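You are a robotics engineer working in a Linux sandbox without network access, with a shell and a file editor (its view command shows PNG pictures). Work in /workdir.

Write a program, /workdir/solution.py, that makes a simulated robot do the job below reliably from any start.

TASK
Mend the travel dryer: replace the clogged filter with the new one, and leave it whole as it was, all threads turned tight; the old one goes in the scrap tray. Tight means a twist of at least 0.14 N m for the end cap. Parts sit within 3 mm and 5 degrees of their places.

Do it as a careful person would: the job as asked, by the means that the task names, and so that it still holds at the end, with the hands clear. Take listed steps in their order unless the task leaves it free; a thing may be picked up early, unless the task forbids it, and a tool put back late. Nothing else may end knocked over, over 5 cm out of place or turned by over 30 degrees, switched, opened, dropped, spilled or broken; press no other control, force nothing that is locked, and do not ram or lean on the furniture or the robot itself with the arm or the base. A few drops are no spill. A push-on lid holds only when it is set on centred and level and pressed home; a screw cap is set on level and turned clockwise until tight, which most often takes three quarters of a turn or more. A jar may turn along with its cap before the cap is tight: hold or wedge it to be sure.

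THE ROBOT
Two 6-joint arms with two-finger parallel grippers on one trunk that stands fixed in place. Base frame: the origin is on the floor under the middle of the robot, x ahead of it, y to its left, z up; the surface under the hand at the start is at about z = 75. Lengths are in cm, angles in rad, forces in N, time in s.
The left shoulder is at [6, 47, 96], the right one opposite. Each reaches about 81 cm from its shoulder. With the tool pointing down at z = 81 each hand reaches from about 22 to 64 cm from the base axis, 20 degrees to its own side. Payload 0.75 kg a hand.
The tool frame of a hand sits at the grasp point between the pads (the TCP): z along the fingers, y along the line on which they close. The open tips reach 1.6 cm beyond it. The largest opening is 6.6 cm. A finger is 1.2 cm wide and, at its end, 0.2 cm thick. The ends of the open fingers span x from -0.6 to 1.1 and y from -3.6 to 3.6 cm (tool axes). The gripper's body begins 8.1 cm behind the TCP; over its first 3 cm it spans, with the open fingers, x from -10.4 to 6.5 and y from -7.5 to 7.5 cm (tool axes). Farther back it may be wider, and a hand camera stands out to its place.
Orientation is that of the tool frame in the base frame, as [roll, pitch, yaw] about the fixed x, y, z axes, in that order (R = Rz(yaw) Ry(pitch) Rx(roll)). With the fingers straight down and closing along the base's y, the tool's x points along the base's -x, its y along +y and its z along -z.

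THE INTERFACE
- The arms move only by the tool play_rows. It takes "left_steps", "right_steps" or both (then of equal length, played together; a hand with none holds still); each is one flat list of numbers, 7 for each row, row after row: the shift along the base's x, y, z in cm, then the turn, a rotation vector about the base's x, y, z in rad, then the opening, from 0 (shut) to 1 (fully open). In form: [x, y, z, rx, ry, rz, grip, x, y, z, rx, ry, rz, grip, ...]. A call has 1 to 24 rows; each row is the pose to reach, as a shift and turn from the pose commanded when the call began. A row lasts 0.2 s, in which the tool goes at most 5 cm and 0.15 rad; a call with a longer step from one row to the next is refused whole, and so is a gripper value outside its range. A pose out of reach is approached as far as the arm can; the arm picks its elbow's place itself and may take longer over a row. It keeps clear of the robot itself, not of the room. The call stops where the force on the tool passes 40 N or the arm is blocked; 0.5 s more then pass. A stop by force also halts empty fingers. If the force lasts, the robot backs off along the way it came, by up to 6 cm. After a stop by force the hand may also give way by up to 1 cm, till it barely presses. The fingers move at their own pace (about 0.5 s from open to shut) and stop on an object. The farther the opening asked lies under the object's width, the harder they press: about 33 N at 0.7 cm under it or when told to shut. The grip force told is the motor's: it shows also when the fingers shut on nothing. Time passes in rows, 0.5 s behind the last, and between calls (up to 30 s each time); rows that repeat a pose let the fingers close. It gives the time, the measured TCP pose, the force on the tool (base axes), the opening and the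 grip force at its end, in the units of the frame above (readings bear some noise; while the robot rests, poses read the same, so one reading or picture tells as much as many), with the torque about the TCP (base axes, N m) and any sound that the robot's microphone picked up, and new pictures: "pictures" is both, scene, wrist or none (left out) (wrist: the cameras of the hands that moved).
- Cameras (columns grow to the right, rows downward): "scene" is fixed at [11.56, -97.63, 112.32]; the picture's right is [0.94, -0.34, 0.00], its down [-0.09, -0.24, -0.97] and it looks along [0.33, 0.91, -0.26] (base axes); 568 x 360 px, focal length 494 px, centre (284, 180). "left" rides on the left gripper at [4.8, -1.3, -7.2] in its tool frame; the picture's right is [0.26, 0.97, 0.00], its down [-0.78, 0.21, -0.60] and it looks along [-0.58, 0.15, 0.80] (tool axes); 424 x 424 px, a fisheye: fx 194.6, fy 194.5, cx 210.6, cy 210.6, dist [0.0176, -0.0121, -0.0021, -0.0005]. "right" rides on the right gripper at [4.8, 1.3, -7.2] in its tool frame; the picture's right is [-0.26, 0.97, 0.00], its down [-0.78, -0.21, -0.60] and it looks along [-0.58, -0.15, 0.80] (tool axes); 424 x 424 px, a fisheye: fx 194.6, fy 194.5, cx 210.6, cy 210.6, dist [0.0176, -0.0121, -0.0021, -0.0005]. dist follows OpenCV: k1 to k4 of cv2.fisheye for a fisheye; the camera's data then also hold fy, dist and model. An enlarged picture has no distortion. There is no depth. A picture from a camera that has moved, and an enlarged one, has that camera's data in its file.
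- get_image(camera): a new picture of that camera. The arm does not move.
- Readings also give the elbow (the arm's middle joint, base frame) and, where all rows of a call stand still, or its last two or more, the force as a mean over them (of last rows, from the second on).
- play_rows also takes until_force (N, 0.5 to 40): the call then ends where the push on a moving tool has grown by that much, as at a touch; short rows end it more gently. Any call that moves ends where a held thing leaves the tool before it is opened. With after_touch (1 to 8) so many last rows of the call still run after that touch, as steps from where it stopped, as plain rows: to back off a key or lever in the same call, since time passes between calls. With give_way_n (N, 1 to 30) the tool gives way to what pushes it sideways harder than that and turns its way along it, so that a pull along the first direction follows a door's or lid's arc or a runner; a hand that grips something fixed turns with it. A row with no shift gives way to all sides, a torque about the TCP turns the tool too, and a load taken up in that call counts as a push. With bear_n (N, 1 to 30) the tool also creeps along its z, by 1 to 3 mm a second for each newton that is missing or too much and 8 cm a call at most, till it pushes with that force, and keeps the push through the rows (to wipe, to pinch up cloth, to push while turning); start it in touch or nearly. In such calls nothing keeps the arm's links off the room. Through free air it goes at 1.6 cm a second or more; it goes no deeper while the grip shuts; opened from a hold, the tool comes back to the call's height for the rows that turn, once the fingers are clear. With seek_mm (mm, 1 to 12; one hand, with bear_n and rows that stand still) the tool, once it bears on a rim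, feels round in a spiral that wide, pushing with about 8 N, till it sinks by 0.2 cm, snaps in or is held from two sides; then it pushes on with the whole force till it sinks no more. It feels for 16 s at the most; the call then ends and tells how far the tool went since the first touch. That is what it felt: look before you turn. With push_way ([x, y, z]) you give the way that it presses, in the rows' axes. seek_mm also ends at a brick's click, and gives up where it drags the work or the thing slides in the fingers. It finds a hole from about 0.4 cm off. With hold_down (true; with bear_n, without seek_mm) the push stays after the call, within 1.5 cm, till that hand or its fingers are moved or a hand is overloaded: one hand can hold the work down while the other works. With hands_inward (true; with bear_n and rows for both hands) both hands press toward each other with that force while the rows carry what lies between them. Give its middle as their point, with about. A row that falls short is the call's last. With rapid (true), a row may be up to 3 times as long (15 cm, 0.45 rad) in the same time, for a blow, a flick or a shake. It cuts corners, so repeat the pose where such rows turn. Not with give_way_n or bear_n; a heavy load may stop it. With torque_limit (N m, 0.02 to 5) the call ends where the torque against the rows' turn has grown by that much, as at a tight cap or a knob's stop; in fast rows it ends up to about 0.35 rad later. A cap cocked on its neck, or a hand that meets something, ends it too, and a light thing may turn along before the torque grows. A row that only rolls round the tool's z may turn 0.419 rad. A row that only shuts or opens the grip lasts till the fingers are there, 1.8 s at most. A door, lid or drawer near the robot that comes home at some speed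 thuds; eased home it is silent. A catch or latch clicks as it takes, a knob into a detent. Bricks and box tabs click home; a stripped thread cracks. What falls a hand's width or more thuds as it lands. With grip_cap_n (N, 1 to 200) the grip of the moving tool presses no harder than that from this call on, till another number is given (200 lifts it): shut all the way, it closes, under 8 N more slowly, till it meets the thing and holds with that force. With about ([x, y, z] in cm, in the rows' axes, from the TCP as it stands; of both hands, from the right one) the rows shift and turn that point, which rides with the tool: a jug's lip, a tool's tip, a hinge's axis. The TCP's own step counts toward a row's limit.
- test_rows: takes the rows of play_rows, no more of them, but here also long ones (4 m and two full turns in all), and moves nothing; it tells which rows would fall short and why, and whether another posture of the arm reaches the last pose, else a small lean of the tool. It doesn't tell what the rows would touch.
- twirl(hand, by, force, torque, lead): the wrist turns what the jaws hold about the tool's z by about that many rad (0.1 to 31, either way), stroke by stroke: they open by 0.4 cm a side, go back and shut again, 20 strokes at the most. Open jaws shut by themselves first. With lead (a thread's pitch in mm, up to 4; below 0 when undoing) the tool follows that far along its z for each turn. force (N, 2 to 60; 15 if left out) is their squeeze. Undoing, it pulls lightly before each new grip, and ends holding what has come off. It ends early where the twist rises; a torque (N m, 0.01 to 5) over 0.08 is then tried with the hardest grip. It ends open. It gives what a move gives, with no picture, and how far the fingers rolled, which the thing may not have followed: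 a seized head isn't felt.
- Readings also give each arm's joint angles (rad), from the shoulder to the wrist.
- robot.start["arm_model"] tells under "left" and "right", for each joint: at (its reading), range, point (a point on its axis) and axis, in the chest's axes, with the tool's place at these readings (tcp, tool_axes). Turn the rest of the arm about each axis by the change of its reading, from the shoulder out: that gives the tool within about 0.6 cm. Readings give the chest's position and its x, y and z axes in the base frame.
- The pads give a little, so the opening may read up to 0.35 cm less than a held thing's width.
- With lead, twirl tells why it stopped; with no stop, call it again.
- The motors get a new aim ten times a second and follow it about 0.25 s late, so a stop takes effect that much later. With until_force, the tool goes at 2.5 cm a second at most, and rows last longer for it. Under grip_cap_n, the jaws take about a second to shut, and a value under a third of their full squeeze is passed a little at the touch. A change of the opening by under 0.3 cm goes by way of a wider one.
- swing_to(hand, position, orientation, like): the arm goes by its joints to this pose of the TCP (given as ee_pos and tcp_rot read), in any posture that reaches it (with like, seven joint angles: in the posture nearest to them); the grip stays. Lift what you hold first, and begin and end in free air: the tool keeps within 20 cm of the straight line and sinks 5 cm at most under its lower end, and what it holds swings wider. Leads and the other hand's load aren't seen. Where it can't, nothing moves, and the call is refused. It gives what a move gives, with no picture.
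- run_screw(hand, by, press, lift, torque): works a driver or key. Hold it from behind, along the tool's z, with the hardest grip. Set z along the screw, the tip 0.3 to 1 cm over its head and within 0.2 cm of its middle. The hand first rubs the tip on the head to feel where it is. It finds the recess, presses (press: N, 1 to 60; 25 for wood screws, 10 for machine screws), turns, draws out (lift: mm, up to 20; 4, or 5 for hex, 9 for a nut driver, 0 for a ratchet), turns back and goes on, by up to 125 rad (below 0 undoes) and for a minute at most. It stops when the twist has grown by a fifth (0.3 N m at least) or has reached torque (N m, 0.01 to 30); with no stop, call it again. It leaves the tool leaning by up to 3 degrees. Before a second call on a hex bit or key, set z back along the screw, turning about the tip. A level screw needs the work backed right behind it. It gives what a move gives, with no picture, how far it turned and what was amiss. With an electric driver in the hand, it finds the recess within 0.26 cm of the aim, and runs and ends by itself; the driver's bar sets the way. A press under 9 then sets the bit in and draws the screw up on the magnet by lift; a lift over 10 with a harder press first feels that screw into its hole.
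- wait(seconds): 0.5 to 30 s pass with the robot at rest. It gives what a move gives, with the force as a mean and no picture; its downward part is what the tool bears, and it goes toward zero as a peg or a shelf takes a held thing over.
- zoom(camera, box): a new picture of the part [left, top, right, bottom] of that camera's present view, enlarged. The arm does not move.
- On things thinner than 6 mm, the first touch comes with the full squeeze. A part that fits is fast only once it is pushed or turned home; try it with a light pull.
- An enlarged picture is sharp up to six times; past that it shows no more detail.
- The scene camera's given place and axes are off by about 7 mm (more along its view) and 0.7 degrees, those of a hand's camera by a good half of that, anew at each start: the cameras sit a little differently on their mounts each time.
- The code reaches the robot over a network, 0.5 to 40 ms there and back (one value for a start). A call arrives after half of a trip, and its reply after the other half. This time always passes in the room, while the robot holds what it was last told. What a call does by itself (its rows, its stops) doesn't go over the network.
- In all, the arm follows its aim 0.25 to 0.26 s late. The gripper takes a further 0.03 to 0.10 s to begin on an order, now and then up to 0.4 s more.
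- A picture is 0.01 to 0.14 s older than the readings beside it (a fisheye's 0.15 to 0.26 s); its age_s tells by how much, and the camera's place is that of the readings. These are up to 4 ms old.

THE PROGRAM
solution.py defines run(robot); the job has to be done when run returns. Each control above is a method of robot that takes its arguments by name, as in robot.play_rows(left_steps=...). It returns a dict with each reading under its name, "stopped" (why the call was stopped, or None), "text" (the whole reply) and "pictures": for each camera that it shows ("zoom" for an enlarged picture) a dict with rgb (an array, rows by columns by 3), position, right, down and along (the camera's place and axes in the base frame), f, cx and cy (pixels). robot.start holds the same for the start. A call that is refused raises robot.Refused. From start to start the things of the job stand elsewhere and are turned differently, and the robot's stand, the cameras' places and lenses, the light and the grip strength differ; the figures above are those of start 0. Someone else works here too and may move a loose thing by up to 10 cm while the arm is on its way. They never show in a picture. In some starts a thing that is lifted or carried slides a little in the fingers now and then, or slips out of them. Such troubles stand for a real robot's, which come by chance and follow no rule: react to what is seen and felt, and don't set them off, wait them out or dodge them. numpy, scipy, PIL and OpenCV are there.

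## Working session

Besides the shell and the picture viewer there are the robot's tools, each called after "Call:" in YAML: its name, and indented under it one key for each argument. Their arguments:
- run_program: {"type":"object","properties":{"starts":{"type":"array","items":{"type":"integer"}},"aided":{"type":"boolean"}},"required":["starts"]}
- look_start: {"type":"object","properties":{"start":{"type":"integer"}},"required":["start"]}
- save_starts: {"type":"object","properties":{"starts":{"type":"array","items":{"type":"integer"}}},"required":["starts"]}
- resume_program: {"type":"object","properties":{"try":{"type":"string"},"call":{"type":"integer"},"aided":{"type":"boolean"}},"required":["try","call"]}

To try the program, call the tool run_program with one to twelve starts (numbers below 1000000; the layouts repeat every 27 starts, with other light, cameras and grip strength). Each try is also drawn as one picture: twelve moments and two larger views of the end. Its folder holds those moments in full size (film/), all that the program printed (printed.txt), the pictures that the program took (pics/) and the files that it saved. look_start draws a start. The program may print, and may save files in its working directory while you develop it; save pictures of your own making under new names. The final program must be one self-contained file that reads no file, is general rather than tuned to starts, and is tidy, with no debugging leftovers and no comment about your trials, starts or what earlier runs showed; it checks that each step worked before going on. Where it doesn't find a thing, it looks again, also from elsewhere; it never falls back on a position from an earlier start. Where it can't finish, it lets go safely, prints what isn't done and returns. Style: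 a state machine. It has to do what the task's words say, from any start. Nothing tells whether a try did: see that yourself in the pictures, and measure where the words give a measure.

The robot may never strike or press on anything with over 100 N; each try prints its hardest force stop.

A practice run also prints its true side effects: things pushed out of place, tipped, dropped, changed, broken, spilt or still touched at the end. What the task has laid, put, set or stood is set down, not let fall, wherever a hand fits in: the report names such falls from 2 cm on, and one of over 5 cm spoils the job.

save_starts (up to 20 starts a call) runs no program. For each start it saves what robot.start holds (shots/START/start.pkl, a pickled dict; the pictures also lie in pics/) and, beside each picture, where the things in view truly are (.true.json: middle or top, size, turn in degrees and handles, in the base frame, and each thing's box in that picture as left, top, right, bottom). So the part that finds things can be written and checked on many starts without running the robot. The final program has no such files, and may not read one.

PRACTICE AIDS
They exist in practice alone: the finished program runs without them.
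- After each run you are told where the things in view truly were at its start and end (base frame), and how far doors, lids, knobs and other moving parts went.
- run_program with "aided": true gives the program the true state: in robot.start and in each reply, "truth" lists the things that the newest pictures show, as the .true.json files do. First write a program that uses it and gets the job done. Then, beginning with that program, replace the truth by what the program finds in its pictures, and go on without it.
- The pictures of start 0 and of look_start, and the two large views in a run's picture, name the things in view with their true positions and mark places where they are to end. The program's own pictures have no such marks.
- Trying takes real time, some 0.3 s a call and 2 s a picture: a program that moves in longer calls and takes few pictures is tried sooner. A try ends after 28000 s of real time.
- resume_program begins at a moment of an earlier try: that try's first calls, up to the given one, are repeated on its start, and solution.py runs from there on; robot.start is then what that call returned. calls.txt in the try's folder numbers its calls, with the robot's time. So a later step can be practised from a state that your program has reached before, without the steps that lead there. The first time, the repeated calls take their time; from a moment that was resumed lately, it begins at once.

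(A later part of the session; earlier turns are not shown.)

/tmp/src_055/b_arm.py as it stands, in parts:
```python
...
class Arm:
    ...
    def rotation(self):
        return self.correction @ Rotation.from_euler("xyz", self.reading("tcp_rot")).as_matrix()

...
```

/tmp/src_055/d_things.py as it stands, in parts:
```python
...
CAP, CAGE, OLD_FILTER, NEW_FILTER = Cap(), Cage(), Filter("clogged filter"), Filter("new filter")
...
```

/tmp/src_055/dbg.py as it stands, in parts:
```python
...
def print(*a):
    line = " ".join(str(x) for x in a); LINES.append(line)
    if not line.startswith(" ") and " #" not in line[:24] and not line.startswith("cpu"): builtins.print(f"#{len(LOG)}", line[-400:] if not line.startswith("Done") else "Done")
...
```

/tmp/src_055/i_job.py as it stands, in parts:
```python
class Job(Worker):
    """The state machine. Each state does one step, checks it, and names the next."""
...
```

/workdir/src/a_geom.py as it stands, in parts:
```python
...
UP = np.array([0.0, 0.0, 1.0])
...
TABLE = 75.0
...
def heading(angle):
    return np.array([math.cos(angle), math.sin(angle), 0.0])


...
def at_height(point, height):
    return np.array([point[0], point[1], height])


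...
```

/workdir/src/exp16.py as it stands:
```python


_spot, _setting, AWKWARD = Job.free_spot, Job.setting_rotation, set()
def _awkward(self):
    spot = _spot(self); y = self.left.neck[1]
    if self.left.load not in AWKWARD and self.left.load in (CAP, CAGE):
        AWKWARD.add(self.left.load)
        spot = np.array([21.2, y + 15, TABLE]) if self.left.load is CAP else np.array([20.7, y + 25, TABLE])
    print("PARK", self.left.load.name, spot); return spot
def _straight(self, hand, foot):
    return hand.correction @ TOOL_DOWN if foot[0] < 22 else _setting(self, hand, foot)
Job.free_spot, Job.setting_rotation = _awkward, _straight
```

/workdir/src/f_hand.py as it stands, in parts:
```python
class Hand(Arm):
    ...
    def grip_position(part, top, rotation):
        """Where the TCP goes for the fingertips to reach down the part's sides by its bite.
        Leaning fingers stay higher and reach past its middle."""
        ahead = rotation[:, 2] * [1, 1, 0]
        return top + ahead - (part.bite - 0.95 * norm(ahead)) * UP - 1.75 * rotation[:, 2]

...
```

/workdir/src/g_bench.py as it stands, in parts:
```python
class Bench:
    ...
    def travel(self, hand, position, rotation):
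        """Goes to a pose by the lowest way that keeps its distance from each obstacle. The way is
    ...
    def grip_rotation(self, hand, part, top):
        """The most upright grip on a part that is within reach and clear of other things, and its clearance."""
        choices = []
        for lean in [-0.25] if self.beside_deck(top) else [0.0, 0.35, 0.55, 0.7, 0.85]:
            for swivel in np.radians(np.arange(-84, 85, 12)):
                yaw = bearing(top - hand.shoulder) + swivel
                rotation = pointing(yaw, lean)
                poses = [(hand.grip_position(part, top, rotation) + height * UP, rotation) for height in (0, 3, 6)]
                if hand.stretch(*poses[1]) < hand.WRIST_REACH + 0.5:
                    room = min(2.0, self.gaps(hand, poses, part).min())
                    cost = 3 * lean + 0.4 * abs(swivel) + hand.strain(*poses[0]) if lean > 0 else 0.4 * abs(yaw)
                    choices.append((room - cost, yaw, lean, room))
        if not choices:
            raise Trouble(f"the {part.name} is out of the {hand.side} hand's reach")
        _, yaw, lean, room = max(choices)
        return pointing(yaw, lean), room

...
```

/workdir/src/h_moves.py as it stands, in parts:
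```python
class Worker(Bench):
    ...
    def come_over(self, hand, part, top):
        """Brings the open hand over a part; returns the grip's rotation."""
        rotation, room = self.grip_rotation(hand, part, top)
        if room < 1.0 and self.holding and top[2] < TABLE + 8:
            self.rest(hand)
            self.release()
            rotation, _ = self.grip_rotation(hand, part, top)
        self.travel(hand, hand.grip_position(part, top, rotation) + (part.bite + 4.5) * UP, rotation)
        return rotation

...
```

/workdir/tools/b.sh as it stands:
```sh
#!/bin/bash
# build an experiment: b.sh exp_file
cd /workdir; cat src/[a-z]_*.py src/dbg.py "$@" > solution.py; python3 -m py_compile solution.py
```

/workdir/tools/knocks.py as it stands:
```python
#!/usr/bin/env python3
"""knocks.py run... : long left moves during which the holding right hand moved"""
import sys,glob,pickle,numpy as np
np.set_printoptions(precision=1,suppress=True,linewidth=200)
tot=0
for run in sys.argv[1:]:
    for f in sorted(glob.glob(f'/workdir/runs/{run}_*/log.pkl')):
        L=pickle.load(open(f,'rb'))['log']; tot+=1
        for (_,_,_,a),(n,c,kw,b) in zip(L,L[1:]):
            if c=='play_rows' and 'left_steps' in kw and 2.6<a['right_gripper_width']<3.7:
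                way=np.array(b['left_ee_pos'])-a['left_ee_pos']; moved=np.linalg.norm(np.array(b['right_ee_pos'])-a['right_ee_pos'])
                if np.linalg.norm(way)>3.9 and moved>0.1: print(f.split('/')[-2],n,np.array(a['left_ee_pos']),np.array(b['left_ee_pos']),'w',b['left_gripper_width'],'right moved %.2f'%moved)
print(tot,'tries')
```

View /tmp/m.png

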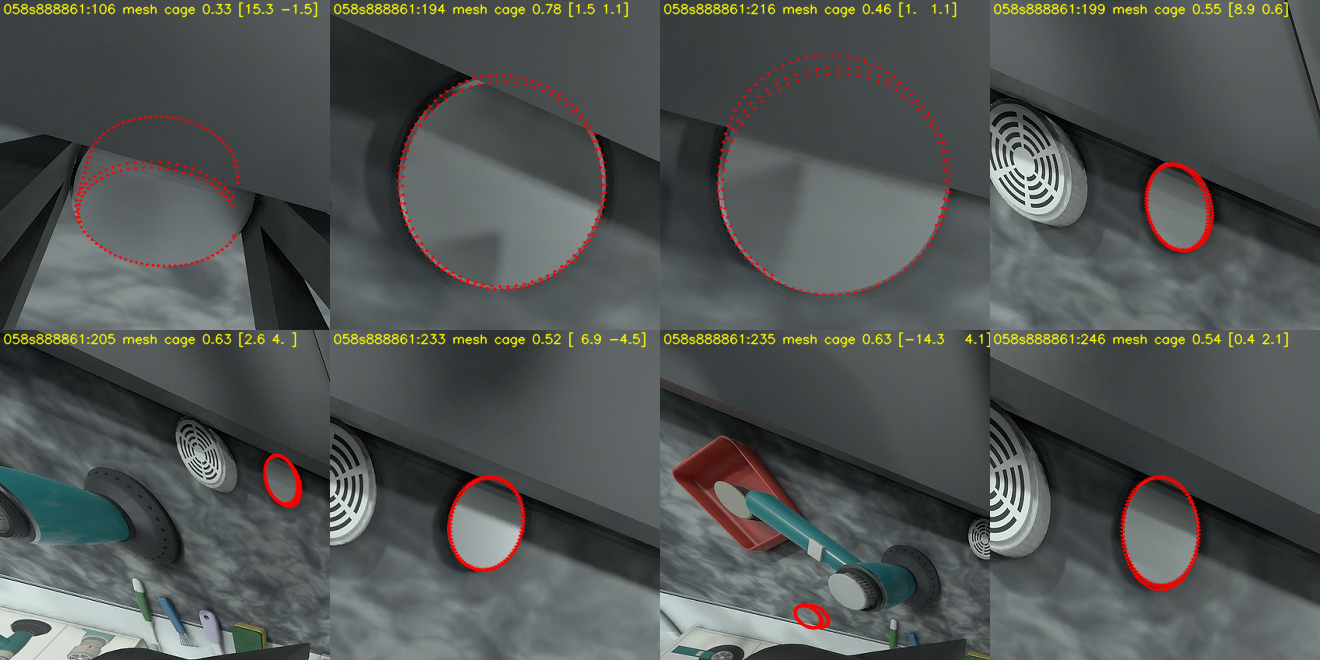

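```bash
cd /workdir; python3 - <<'EOF'
def sub(p,a,b):
    s=open(p).read(); assert s.count(a)==1,(p,a); open(p,'w').write(s.replace(a,b))
sub('src/g_bench.py',"[-0.25] if self.beside_deck","[-0.35] if self.beside_deck")
sub('src/h_moves.py','''        """Brings the open hand over a part; returns the grip's rotation."""''','''        """Brings the open hand over a part, where the deck doesn't hide it; returns the grip's rotation."""''')
sub('src/h_moves.py','''        self.travel(hand, hand.grip_position(part, top, rotation) + (part.bite + 4.5) * UP, rotation)
''','''        above = hand.grip_position(part, top, rotation) + (part.bite + 4.5) * UP
        above[0] = max(above[0], self.DECK_FRONT + 4.0)
        self.travel(hand, above, rotation)
''')
EOF
cat >> src/exp16.py <<'EOF'
_down = Job.set_down
def _set_down(self, hand, foot):
    height = hand.load.height; top = _down(self, hand, foot)
    return at_height(top, TABLE + height) + [-0.8, 0, 0] if foot[0] < 22 else top
Job.set_down = _set_down
EOF
tools/b.sh src/exp16.py && echo ok
```

```text
ok
```

Call:
run_program:
  starts: [888861,886302,896779,539512]

```text
start 888861: the program ran to its end; ended at 504 s after 329 calls; force stops 0; side effects: none; picture: runs/059_start888861/film.png
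truly, at the start (base frame, cm): cordless travel dryer middle [30.1, 4.1, 83.4], turned -116.0 degrees; new filter middle [27.1, 21.3, 76.5], turned -159.0 degrees; end cap middle [31.8, 7.6, 92.5], turned -116.0 degrees; scrap tray top [27.2, -17.5, 75.4], turned -57.0 degrees; scrap tray middle [27.2, -17.5, 76.4], turned -57.0 degrees; sponge middle [50.0, 25.0, 76.6]; brush-cleaning rake middle [50.1, 8.0, 75.7], turned 10.0 degrees; old toothbrush middle [51.0, 1.5, 75.8], turned -10.0 degrees; lilac hairbrush middle [55.6, 16.0, 76.4], turned 3.0 degrees; hair dryer plug middle [52.8, 47.5, 79.1], turned -90.0 degrees; spray bottle trigger middle [65.3, 49.5, 97.5], turned to -0.0 degrees (shut 0.0, open 20.0); plastic cup middle [65.5, 25.0, 80.0], turned -90.0 degrees
truly, at the end (base frame, cm): cordless travel dryer middle [29.4, 4.6, 83.4], turned -116.0 degrees; end cap middle [31.1, 8.1, 92.5], turned 0.0 degrees; clogged filter middle [27.7, -17.5, 76.9], turned -70.0 degrees; scrap tray top [27.2, -17.5, 75.4], turned -57.0 degrees; scrap tray middle [27.2, -17.5, 76.4], turned -57.0 degrees; sponge middle [50.0, 25.0, 76.6]; spray bottle trigger middle [65.3, 49.5, 97.5], turned to -0.0 degrees (shut 0.0, open 20.0); dryer leaflet middle [66.5, -23.5, 88.3], turned -90.0 degrees; brush-cleaning rake middle [50.1, 8.0, 75.7], turned 10.0 degrees; lilac hairbrush middle [55.6, 16.0, 76.4], turned 3.0 degrees
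truly, parts that move: spray bottle trigger turns from 0 (shut) to 20 (open) degrees: -0 at the start, -0 to -0 on the way, -0 at the end; hair dryer switch slides from 0 (shut) to 24 (open) mm: -0 at the start, -0 to -0 on the way, -0 at the end
#77 PARK end cap [21.2  23.11 75.  ]
#99 PARK mesh cage [20.7 33.5 75. ]
#204 PARK mesh cage [32.   25.49 75.  ]
#250 PARK end cap [32.   25.52 75.  ]
#329 Done

start 886302: the program ran to its end; ended at 560 s after 368 calls; force stops 0; side effects: none; picture: runs/059_start886302/film.png
truly, at the start (base frame, cm): cordless travel dryer middle [28.4, 1.4, 83.4], turned -80.0 degrees; new filter middle [37.6, 24.1, 76.5], turned -123.0 degrees; end cap middle [27.7, 5.2, 92.5], turned -80.0 degrees; scrap tray top [39.0, -20.8, 75.4], turned -61.0 degrees; scrap tray middle [39.0, -20.8, 76.4], turned -61.0 degrees; sponge middle [50.0, 20.0, 76.6]; brush-cleaning rake middle [50.1, 3.0, 75.7], turned 10.0 degrees; old toothbrush middle [51.0, -3.5, 75.8], turned -10.0 degrees; lilac hairbrush middle [55.6, 11.0, 76.4], turned 3.0 degrees; hair dryer plug middle [52.8, 42.5, 79.1], turned -90.0 degrees; plastic cup middle [65.5, 20.0, 80.0], turned -90.0 degrees; spray bottle trigger middle [65.3, 44.5, 97.5], turned to -0.0 degrees (shut 0.0, open 20.0)
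truly, at the end (base frame, cm): cordless travel dryer middle [28.3, 1.9, 83.4], turned -79.0 degrees; end cap middle [27.6, 5.7, 92.5], turned 32.0 degrees; clogged filter middle [39.1, -20.3, 76.9], turned -88.0 degrees; scrap tray top [39.0, -20.7, 75.4], turned -61.0 degrees; scrap tray middle [39.0, -20.7, 76.4], turned -61.0 degrees; hair dryer plug middle [52.8, 42.5, 79.1], turned -90.0 degrees; sponge middle [50.0, 20.0, 76.6]; dryer leaflet middle [66.5, -28.5, 88.3], turned -90.0 degrees
truly, parts that move: spray bottle trigger turns from 0 (shut) to 20 (open) degrees: -0 at the start, -0 to -0 on the way, -0 at the end; hair dryer switch slides from 0 (shut) to 24 (open) mm: -0 at the start, -0 to -0 on the way, -0 at the end
#79 PARK end cap [21.2  19.86 75.  ]
#104 PARK mesh cage [20.7  30.14 75.  ]
#166 Trouble: the new filter is not under the left hand
#245 PARK mesh cage [30.   21.98 75.  ]
#292 PARK end cap [29.   23.11 75.  ]
#368 Done

start 896779: the program ran to its end; ended at 506 s after 326 calls; force stops 0; side effects: none; picture: runs/059_start896779/film.png
truly, at the start (base frame, cm): cordless travel dryer middle [29.1, -0.6, 83.4], turned -128.0 degrees; new filter middle [26.1, 15.6, 76.5], turned -76.0 degrees; end cap middle [31.5, 2.5, 92.5], turned -128.0 degrees; scrap tray top [31.1, -22.4, 75.4], turned -68.0 degrees; scrap tray middle [31.1, -22.4, 76.4], turned -68.0 degrees; sponge middle [50.0, 20.0, 76.6]; brush-cleaning rake middle [50.1, 3.0, 75.7], turned 10.0 degrees; old toothbrush middle [51.0, -3.5, 75.8], turned -10.0 degrees; lilac hairbrush middle [55.6, 11.0, 76.4], turned 3.0 degrees; hair dryer plug middle [52.8, 42.5, 79.1], turned -90.0 degrees; plastic cup middle [65.5, 20.0, 80.0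], turned -90.0 degrees; spray bottle trigger middle [65.3, 44.5, 97.5], turned to -0.0 degrees (shut 0.0, open 20.0)
truly, at the end (base frame, cm): cordless travel dryer middle [28.4, -0.2, 83.4], turned -124.0 degrees; end cap middle [30.6, 3.0, 92.5], turned -13.0 degrees; clogged filter middle [31.6, -21.9, 76.9], turned -108.0 degrees; scrap tray top [31.1, -22.4, 75.4], turned -68.0 degrees; scrap tray middle [31.1, -22.4, 76.4], turned -68.0 degrees; hair dryer plug middle [52.8, 42.5, 79.1], turned -90.0 degrees; sponge middle [50.0, 20.0, 76.6]; dryer leaflet middle [66.5, -28.5, 88.3], turned -90.0 degrees
truly, parts that move: spray bottle trigger turns from 0 (shut) to 20 (open) degrees: -0 at the start, -0 to -0 on the way, -0 at the end; hair dryer switch slides from 0 (shut) to 24 (open) mm: -0 at the start, -0 to -0 on the way, -0 at the end
#77 PARK end cap [21.2  17.27 75.  ]
#101 PARK mesh cage [20.7 27.6 75. ]
#198 PARK mesh cage [31.   19.42 75.  ]
#251 PARK end cap [31.   19.46 75.  ]
#326 Done

start 539512: the program ran to its end; ended at 521 s after 340 calls; force stops 0; side effects: none; picture: runs/059_start539512/film.png
truly, at the start (base frame, cm): cordless travel dryer middle [32.6, 9.4, 83.4], turned -86.0 degrees; new filter middle [31.0, 28.5, 76.5], turned 12.0 degrees; end cap middle [32.3, 13.3, 92.5], turned -86.0 degrees; scrap tray top [35.3, -14.0, 75.4], turned -65.0 degrees; scrap tray middle [35.3, -14.0, 76.4], turned -65.0 degrees; sponge middle [50.0, 30.0, 76.6]; old toothbrush middle [51.0, 6.5, 75.8], turned -10.0 degrees; brush-cleaning rake middle [50.1, 13.0, 75.7], turned 10.0 degrees; lilac hairbrush middle [55.6, 21.0, 76.4], turned 3.0 degrees; plastic cup middle [65.5, 30.0, 80.0], turned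 -90.0 degrees; hair dryer plug middle [52.8, 52.5, 79.1], turned -90.0 degrees; spray bottle trigger middle [65.3, 54.5, 97.5], turned to -0.0 degrees (shut 0.0, open 20.0)
truly, at the end (base frame, cm): cordless travel dryer middle [31.8, 10.2, 83.4], turned -85.0 degrees; end cap middle [31.5, 14.1, 92.5], turned 29.0 degrees; clogged filter middle [35.7, -13.9, 76.9], turned -126.0 degrees; scrap tray top [35.3, -14.0, 75.4], turned -65.0 degrees; sponge middle [50.0, 30.0, 76.6]; scrap tray middle [35.3, -14.0, 76.4], turned -65.0 degrees; hair dryer plug middle [52.8, 52.5, 79.1], turned -90.0 degrees; brush-cleaning rake middle [50.1, 13.0, 75.7], turned 10.0 degrees; lilac hairbrush middle [55.6, 21.0, 76.4], turned 3.0 degrees; spray bottle trigger middle [65.3, 54.5, 97.5], turned to -0.0 degrees (shut 0.0, open 20.0); plastic cup middle [65.5, 30.0, 80.0], turned -90.0 degrees; old toothbrush middle [51.0, 6.5, 75.8], turned -10.0 degrees
truly, parts that move: spray bottle trigger turns from 0 (shut) to 20 (open) degrees: -0 at the start, -0 to -0 on the way, -0 at the end; hair dryer switch slides from 0 (shut) to 24 (open) mm: -0 at the start, -0 to -0 on the way, -0 at the end
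#81 PARK end cap [21.2  28.13 75.  ]
#103 PARK mesh cage [20.7  38.65 75.  ]
#192 Trouble: the mesh cage is not under the left hand
#272 PARK end cap [32.   30.62 75.  ]
#340 Done
```

```bash
cd /workdir; ls runs | tail -5; diff -r /tmp/src_055 src | grep -v "^Only" | head -70; python3 tools/digest.py 059 | cut -c1-200; python3 tools/knocks.py 058 059; python3 tools/clasps.py 058,059
```

```text
058_start888861
059_start539512
059_start886302
059_start888861
059_start896779
diff -r /tmp/src_055/g_bench.py src/g_bench.py
4a5
>     DECK_FRONT, DECK_TOP = 17.5, 83.0
14c15
<         """Balls that fill what this hand must keep clear of."""
---
>         """Balls that fill what this hand must keep clear of, the edge of the robot's own deck among it."""
16a18
>         balls += [[self.DECK_FRONT - 0.7, y, self.DECK_TOP - 0.7, 1.0] for y in np.arange(-50, 50, 1.5)]
152a155,158
>     def beside_deck(self, top):
>         """Whether a part stands so near the deck that only a hand that leans away from it gets down to it."""
>         return top[0] < self.DECK_FRONT + 5.5 and top[2] < self.DECK_TOP
> 
156c162
<         for lean in (0.0, 0.35, 0.55, 0.7, 0.85):
---
>         for lean in [-0.35] if self.beside_deck(top) else [0.0, 0.35, 0.55, 0.7, 0.85]:
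163c169
<                     cost = 3 * lean + 0.4 * abs(swivel if lean else yaw) + (hand.strain(*poses[0]) if lean else 0)
---
>                     cost = 3 * lean + 0.4 * abs(swivel) + hand.strain(*poses[0]) if lean > 0 else 0.4 * abs(yaw)
diff -r /tmp/src_055/h_moves.py src/h_moves.py
73c73
<         """Brings the open hand over a part; returns the grip's rotation."""
---
>         """Brings the open hand over a part, where the deck doesn't hide it; returns the grip's rotation."""
79c79,81
<         self.travel(hand, hand.grip_position(part, top, rotation) + (part.bite + 4.5) * UP, rotation)
---
>         above = hand.grip_position(part, top, rotation) + (part.bite + 4.5) * UP
>         above[0] = max(above[0], self.DECK_FRONT + 4.0)
>         self.travel(hand, above, rotation)
128c130,131
<         """Comes over a part, anew if it stands elsewhere than was thought, and picks it up."""
---
>         """Comes over a part, anew if it stands elsewhere than was thought, and picks it up. What the left
>         hand takes from beside the deck it stands elsewhere first, for a grip from which it sees the neck."""
130c133
<         for _ in range(5):
---
>         for _ in range(6):
142c145,147
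<                     return
---
>                     if hand is self.right or not self.beside_deck(expected):
>                         return
>                     self.park()
059_start539512 twist [0.11, 0.38, 0.67] offs 12 takes 5 holds 3 Fmax 18 loadfail 1 cpu 24 calls 340 []
      dryed=[0.63, 0.69] filtn=[0.75, 0.83] cape=[0.81, 0.81] cagem=[0.13, 0.15] trays=[0.88, 0.89] neckf=[0.81, 0.83] filtc=[0.91, 0.97] necke=[0.08, 0.24] neckd=[1.0, 1.0]
059_start886302 twist [0.1, 0.31, 0.35, 0.33, 0.37, 0.38, 0.7] offs 13 takes 5 holds 3 Fmax 12 loadfail 1 cpu 24 calls 368 []
      dryed=[0.63, 0.66] filtn=[0.01, 0.01] cape=[0.81, 0.82] cagem=[0.53, 0.78] trays=[0.86, 0.9] neckf=[0.86, 0.87] filtc=[0.89, 0.9] necke=[0.84, 0.89] neckd=[0.96, 0.96]
059_start888861 twist [-0.07, 0.36, 0.35, 0.37, 0.37, 0.36, 0.42, 0.62] offs 11 takes 5 holds 2 Fmax 13 loadfail 1 cpu 18 calls 329 []
      dryed=[0.73, 0.83] filtn=[0.78, 0.82] cape=[0.84, 0.84] cagem=[0.35, 0.74] trays=[0.79, 0.79] neckf=[0.83, 0.83] filtc=[0.82, 0.88] necke=[0.88, 0.93] neckd=[0.73, 0.75]
059_start896779 twist [-0.04, 0.39, 0.61] offs 13 takes 5 holds 3 Fmax 15 loadfail 1 cpu 19 calls 326 []
      dryed=[0.69, 0.7] filtn=[0.7, 0.74] cape=[0.81, 0.81] cagem=[0.51, 0.7] trays=[0.88, 0.91] neckf=[0.77, 0.82] filtc=[0.83, 0.87] necke=[0.75, 0.94] neckd=[0.79, 0.89]
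059_start888861 324 [31.9  8.9 97. ] [ 30.1  31.5 107.5] w 6.6 right moved 0.10
7 tries
('left', 'end cap', 'dryer') 33 xy 50/90/max [0.07 0.13 0.15] too low (+) [-0.19 -0.18  0.03  0.17  0.2 ] looks [ 0  0  2 25  6]
('left', 'end cap', 'table') 12 xy 50/90/max [0.09 0.15 0.19] too low (+) [-0.08 -0.04  0.01  0.06  0.07] looks [0 0 1 7 3 1]
('left', 'mesh cage', 'dryer') 7 xy 50/90/max [0.12 0.16 0.16] too low (+) [-0.08 -0.08  0.04  0.12  0.14] looks [0 0 3 4]
('left', 'mesh cage', 'table') 11 xy 50/90/max [0.1  0.16 0.2 ] too low (+) [-0.15 -0.12 -0.03  0.11  0.12] looks [0 0 7 4]
('left', 'new filter', 'table') 7 xy 50/90/max [0.11 0.17 0.21] too low (+) [-0.1  -0.08  0.02  0.06  0.07] looks [0 0 6 1]
('right', 'filter in the neck', 'dryer') 7 xy 50/90/max [0.15 0.2  0.23] too low (+) [-0.05 -0.05  0.14  0.17  0.18] looks [0 0 2 2 2 1]
```

```bash
cd /workdir; cp -r src /tmp/src_059; cat > src/exp18.py <<'EOF'


_spot, AWKWARD = Job.free_spot, set()
def _awkward(self):
    spot = _spot(self); part = self.left.load; neck = at_height(self.left.neck, TABLE)
    if part not in AWKWARD and part in (CAP, CAGE):
        AWKWARD.add(part); new = at_height(self.on_table[NEW_FILTER], TABLE); yaw = math.degrees(self.handle_yaw)
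        if neck[0] > 35: mode = "far"; spot = np.array([46.5, neck[1] + (9 if part is CAP else 22), TABLE])
        elif neck[0] > 30.5: mode = "dryer"; spot = neck + (10.8 * heading(1.75) if part is CAP else 10.2 * heading(0.75))
        else: mode = "crowd"; spot = new + ([0, 6.6, 0] if part is CAP else [-5.6, 1.0, 0] if new[0] > 33 else [5.6, 1.0, 0])
        print("PARK", mode, part.name, spot)
    return spot
Job.free_spot = _awkward
EOF
tools/b.sh src/exp18.py && echo ok
```

```text
ok
```

Call:
run_program:
  starts: [652302,292372,718071,852448,886302,155694]

```text
start 652302: the program ran to its end; ended at 452 s after 285 calls; force stops 0; side effects: none; picture: runs/060_start652302/film.png
truly, at the start (base frame, cm): cordless travel dryer middle [33.3, 10.9, 83.4], turned -145.0 degrees; new filter middle [36.3, 34.1, 76.5], turned -113.0 degrees; end cap middle [36.5, 13.1, 92.5], turned -145.0 degrees; scrap tray top [46.0, -10.0, 75.4], turned -68.0 degrees; scrap tray middle [46.0, -10.0, 76.4], turned -68.0 degrees; old toothbrush middle [56.0, 6.5, 75.8], turned -10.0 degrees; brush-cleaning rake middle [55.1, 13.0, 75.7], turned 10.0 degrees
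truly, at the end (base frame, cm): cordless travel dryer middle [32.6, 11.2, 83.4], turned -142.0 degrees; end cap middle [35.7, 13.6, 92.5], turned -36.0 degrees; clogged filter middle [46.0, -10.1, 76.9], turned -128.0 degrees; scrap tray top [46.0, -9.9, 75.4], turned -68.0 degrees; sponge middle [55.0, 30.0, 76.6]; scrap tray middle [46.0, -9.9, 76.4], turned -68.0 degrees; brush-cleaning rake middle [55.1, 13.0, 75.7], turned 10.0 degrees; hair dryer plug middle [57.8, 52.5, 79.1], turned -90.0 degrees
truly, parts that move: spray bottle trigger turns from 0 (shut) to 20 (open) degrees: -0 at the start, -0 to -0 on the way, -0 at the end; top left table drawer slides from 0 (shut) to 344 (open) mm: 0 at the start, 0 to 0 on the way, 0 at the end; hair dryer switch slides from 0 (shut) to 24 (open) mm: -0 at the start, -0 to -0 on the way, -0 at the end
#84 PARK far end cap [46.5  22.41 75.  ]
#106 PARK far mesh cage [46.5 35.8 75. ]
#285 Done

start 292372: the program ran to its end; ended at 463 s after 304 calls; force stops 0; side effects: none; picture: runs/060_start292372/film.png
truly, at the start (base frame, cm): cordless travel dryer middle [36.8, 8.9, 83.4], turned -80.0 degrees; new filter middle [41.3, 30.9, 76.5], turned -112.0 degrees; end cap middle [36.1, 12.8, 92.5], turned -80.0 degrees; scrap tray top [37.2, -11.5, 75.4], turned -103.0 degrees; scrap tray middle [37.2, -11.5, 76.4], turned -103.0 degrees; old toothbrush middle [56.0, 6.5, 75.8], turned -10.0 degrees; brush-cleaning rake middle [55.1, 13.0, 75.7], turned 10.0 degrees; sponge middle [55.0, 30.0, 76.6]
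truly, at the end (base frame, cm): cordless travel dryer middle [36.2, 9.6, 83.4], turned -79.0 degrees; end cap middle [35.4, 13.4, 92.5], turned 28.0 degrees; clogged filter middle [37.8, -11.2, 76.9], turned -58.0 degrees; scrap tray top [37.2, -11.5, 75.4], turned -103.0 degrees; scrap tray middle [37.2, -11.5, 76.4], turned -103.0 degrees; sponge middle [55.0, 30.0, 76.6]; brush-cleaning rake middle [55.1, 13.0, 75.7], turned 10.0 degrees; hair dryer plug middle [57.8, 52.5, 79.1], turned -90.0 degrees
truly, parts that move: spray bottle trigger turns from 0 (shut) to 20 (open) degrees: -0 at the start, -0 to -0 on the way, -0 at the end; hair dryer switch slides from 0 (shut) to 24 (open) mm: -0 at the start, -0 to -0 on the way, -0 at the end
#84 PARK far end cap [46.5  22.27 75.  ]
#116 PARK far mesh cage [46.5  35.52 75.  ]
#304 Done

start 718071: the program ran to its end; ended at 445 s after 283 calls; force stops 0; side effects: none; picture: runs/060_start718071/film.png
truly, at the start (base frame, cm): cordless travel dryer middle [33.0, 9.4, 83.4], turned -96.0 degrees; new filter middle [38.8, 30.1, 76.5], turned 75.0 degrees; end cap middle [33.4, 13.3, 92.5], turned -96.0 degrees; scrap tray top [31.2, -14.6, 75.4], turned -80.0 degrees; scrap tray middle [31.2, -14.6, 76.4], turned -80.0 degrees; old toothbrush middle [51.0, 1.5, 75.8], turned -10.0 degrees; sponge middle [50.0, 25.0, 76.6]; brush-cleaning rake middle [50.1, 8.0, 75.7], turned 10.0 degrees; spray bottle trigger middle [65.3, 49.5, 97.5], turned to -0.0 degrees (shut 0.0, open 20.0); hair dryer plug middle [52.8, 47.5, 79.1], turned -90.0 degrees; lilac hairbrush middle [55.6, 16.0, 76.4], turned 3.0 degrees; plastic cup middle [65.5, 25.0, 80.0], turned -90.0 degrees
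truly, at the end (base frame, cm): cordless travel dryer middle [32.1, 9.8, 83.4], turned -94.0 degrees; mesh cage middle [32.4, 13.6, 92.7], turned -146.0 degrees; end cap middle [32.3, 13.7, 92.5], turned 55.0 degrees; clogged filter middle [31.6, -14.5, 76.9], turned -66.0 degrees; scrap tray top [31.2, -14.6, 75.4], turned -80.0 degrees; scrap tray middle [31.2, -14.6, 76.4], turned -80.0 degrees; sponge middle [50.0, 25.0, 76.6]; hair dryer plug middle [52.8, 47.5, 79.1], turned -90.0 degrees; spray bottle trigger middle [65.3, 49.5, 97.5], turned to -0.0 degrees (shut 0.0, open 20.0); dryer leaflet middle [66.5, -23.5, 88.3], turned -90.0 degrees; brush-cleaning rake middle [50.1, 8.0, 75.7], turned 10.0 degrees; lilac hairbrush middle [55.6, 16.0, 76.4], turned 3.0 degrees
truly, parts that move: spray bottle trigger turns from 0 (shut) to 20 (open) degrees: -0 at the start, -0 to -0 on the way, -0 at the end; hair dryer switch slides from 0 (shut) to 24 (open) mm: -0 at the start, -0 to -0 on the way, -0 at the end
#78 PARK dryer end cap [30.99 23.29 75.  ]
#108 PARK dryer mesh cage [39.98 20.05 75.  ]
#283 Done

start 852448: the program ran to its end; ended at 431 s after 272 calls; force stops 0; side effects: none; picture: runs/060_start852448/film.png
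truly, at the start (base frame, cm): cordless travel dryer middle [33.2, 4.5, 83.4], turned -66.0 degrees; new filter middle [37.3, 31.8, 76.5], turned 52.0 degrees; end cap middle [31.6, 8.1, 92.5], turned -66.0 degrees; scrap tray top [47.2, -17.0, 75.4], turned -77.0 degrees; scrap tray middle [47.2, -17.0, 76.4], turned -77.0 degrees; sponge middle [55.0, 25.0, 76.6]; old toothbrush middle [56.0, 1.5, 75.8], turned -10.0 degrees; brush-cleaning rake middle [55.1, 8.0, 75.7], turned 10.0 degrees; hair dryer plug middle [57.8, 47.5, 79.1], turned -90.0 degrees
truly, at the end (base frame, cm): cordless travel dryer middle [32.2, 5.2, 83.4], turned -66.0 degrees; mesh cage middle [30.6, 8.8, 92.7], turned -61.0 degrees; end cap middle [30.6, 8.8, 92.5], turned 97.0 degrees; clogged filter middle [48.6, -15.7, 76.9], turned -87.0 degrees; scrap tray top [47.2, -17.0, 75.4], turned -77.0 degrees; scrap tray middle [47.2, -17.0, 76.4], turned -77.0 degrees; sponge middle [55.0, 25.0, 76.6]; hair dryer plug middle [57.8, 47.5, 79.1], turned -90.0 degrees
truly, parts that move: spray bottle trigger turns from 0 (shut) to 20 (open) degrees: -0 at the start, -0 to -0 on the way, -0 at the end; top left table drawer slides from 0 (shut) to 344 (open) mm: 0 at the start, 0 to 0 on the way, 0 at the end; hair dryer switch slides from 0 (shut) to 24 (open) mm: -0 at the start, -0 to -0 on the way, -0 at the end; centre table drawer slides from 0 (shut) to 344 (open) mm: 0 at the start, 0 to 0 on the way, 0 at the end
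#79 PARK dryer end cap [29.83 18.83 75.  ]
#101 PARK dryer mesh cage [38.62 15.58 75.  ]
#272 Done

start 886302: the program ran to its end; ended at 476 s after 293 calls; force stops 0; side effects: none; picture: runs/060_start886302/film.png
truly, at the start (base frame, cm): cordless travel dryer middle [28.4, 1.4, 83.4], turned -80.0 degrees; new filter middle [37.6, 24.1, 76.5], turned -123.0 degrees; end cap middle [27.7, 5.2, 92.5], turned -80.0 degrees; scrap tray top [39.0, -20.8, 75.4], turned -61.0 degrees; scrap tray middle [39.0, -20.8, 76.4], turned -61.0 degrees; sponge middle [50.0, 20.0, 76.6]; brush-cleaning rake middle [50.1, 3.0, 75.7], turned 10.0 degrees; old toothbrush middle [51.0, -3.5, 75.8], turned -10.0 degrees; lilac hairbrush middle [55.6, 11.0, 76.4], turned 3.0 degrees; hair dryer plug middle [52.8, 42.5, 79.1], turned -90.0 degrees; plastic cup middle [65.5, 20.0, 80.0], turned -90.0 degrees; spray bottle trigger middle [65.3, 44.5, 97.5], turned to -0.0 degrees (shut 0.0, open 20.0)
truly, at the end (base frame, cm): cordless travel dryer middle [28.4, 1.7, 83.4], turned -81.0 degrees; end cap middle [27.8, 5.6, 92.5], turned 42.0 degrees; clogged filter middle [39.3, -20.4, 76.9], turned -134.0 degrees; scrap tray top [39.0, -20.7, 75.4], turned -61.0 degrees; scrap tray middle [39.0, -20.7, 76.4], turned -61.0 degrees; hair dryer plug middle [52.8, 42.5, 79.1], turned -90.0 degrees; sponge middle [50.0, 20.0, 76.6]; dryer leaflet middle [66.5, -28.5, 88.3], turned -90.0 degrees
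truly, parts that move: spray bottle trigger turns from 0 (shut) to 20 (open) degrees: -0 at the start, -0 to -0 on the way, -0 at the end; hair dryer switch slides from 0 (shut) to 24 (open) mm: -0 at the start, -0 to -0 on the way, -0 at the end
#79 PARK crowd end cap [38.13 30.2  75.  ]
#103 PARK crowd mesh cage [32.53 24.6  75.  ]
#293 Done

start 155694: the program ran to its end; ended at 462 s after 290 calls; force stops 0; side effects: none; picture: runs/060_start155694/film.png
truly, at the start (base frame, cm): cordless travel dryer middle [27.0, 5.7, 83.4], turned -90.0 degrees; new filter middle [30.2, 23.1, 76.5], turned -38.0 degrees; end cap middle [27.0, 9.6, 92.5], turned -90.0 degrees; scrap tray top [31.0, -22.8, 75.4], turned -127.0 degrees; sponge middle [50.0, 20.0, 76.6]; scrap tray middle [31.0, -22.8, 76.4], turned -127.0 degrees; brush-cleaning rake middle [50.1, 3.0, 75.7], turned 10.0 degrees; old toothbrush middle [51.0, -3.5, 75.8], turned -10.0 degrees; lilac hairbrush middle [55.6, 11.0, 76.4], turned 3.0 degrees; plastic cup middle [65.5, 20.0, 80.0], turned -90.0 degrees; spray bottle trigger middle [65.3, 44.5, 97.5], turned to -0.0 degrees (shut 0.0, open 20.0)
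truly, at the end (base frame, cm): cordless travel dryer middle [26.5, 6.3, 83.4], turned -88.0 degrees; end cap middle [26.4, 10.2, 92.5], turned 19.0 degrees; clogged filter middle [30.9, -22.7, 76.9], turned -152.0 degrees; scrap tray top [31.0, -22.8, 75.4], turned -127.0 degrees; scrap tray middle [31.0, -22.8, 76.4], turned -127.0 degrees; hair dryer plug middle [52.8, 42.5, 79.1], turned -90.0 degrees; sponge middle [50.0, 20.0, 76.6]; spray bottle trigger middle [65.3, 44.5, 97.5], turned to -0.0 degrees (shut 0.0, open 20.0); dryer leaflet middle [66.4, -28.4, 88.3], turned -90.0 degrees
truly, parts that move: spray bottle trigger turns from 0 (shut) to 20 (open) degrees: -0 at the start, -0 to -0 on the way, -0 at the end; hair dryer switch slides from 0 (shut) to 24 (open) mm: -0 at the start, -0 to -0 on the way, -0 at the end
#78 PARK crowd end cap [30.   29.04 75.  ]
#103 PARK crowd mesh cage [35.6  23.44 75.  ]
#290 Done
```

```bash
cd /workdir; python3 tools/final.py; python3 -c "import solution; print(solution.run)"; grep -n -i -E "truth|pickle|open\(|debug|PARK |AWKWARD|start [0-9]" solution.py; diff /tmp/solution_054.py solution.py | grep -c '^[<>]'; for s in 698562 658333 869204 55047 833161 79646 548637 699163 304154 300996 891379 404246; do ls -d runs/*_start$s 2>/dev/null; done; cp solution.py /tmp/solution_061.py
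```

```text
unused: ['run']
  idle in edges ['picture', 'position', 'rotation']
  idle in edges ['picture']
  idle in edges ['picture']
1649 lines; longest 120 ; prints 3 ; comments 0
<function run at 0x7f088486a0c0>
27
```

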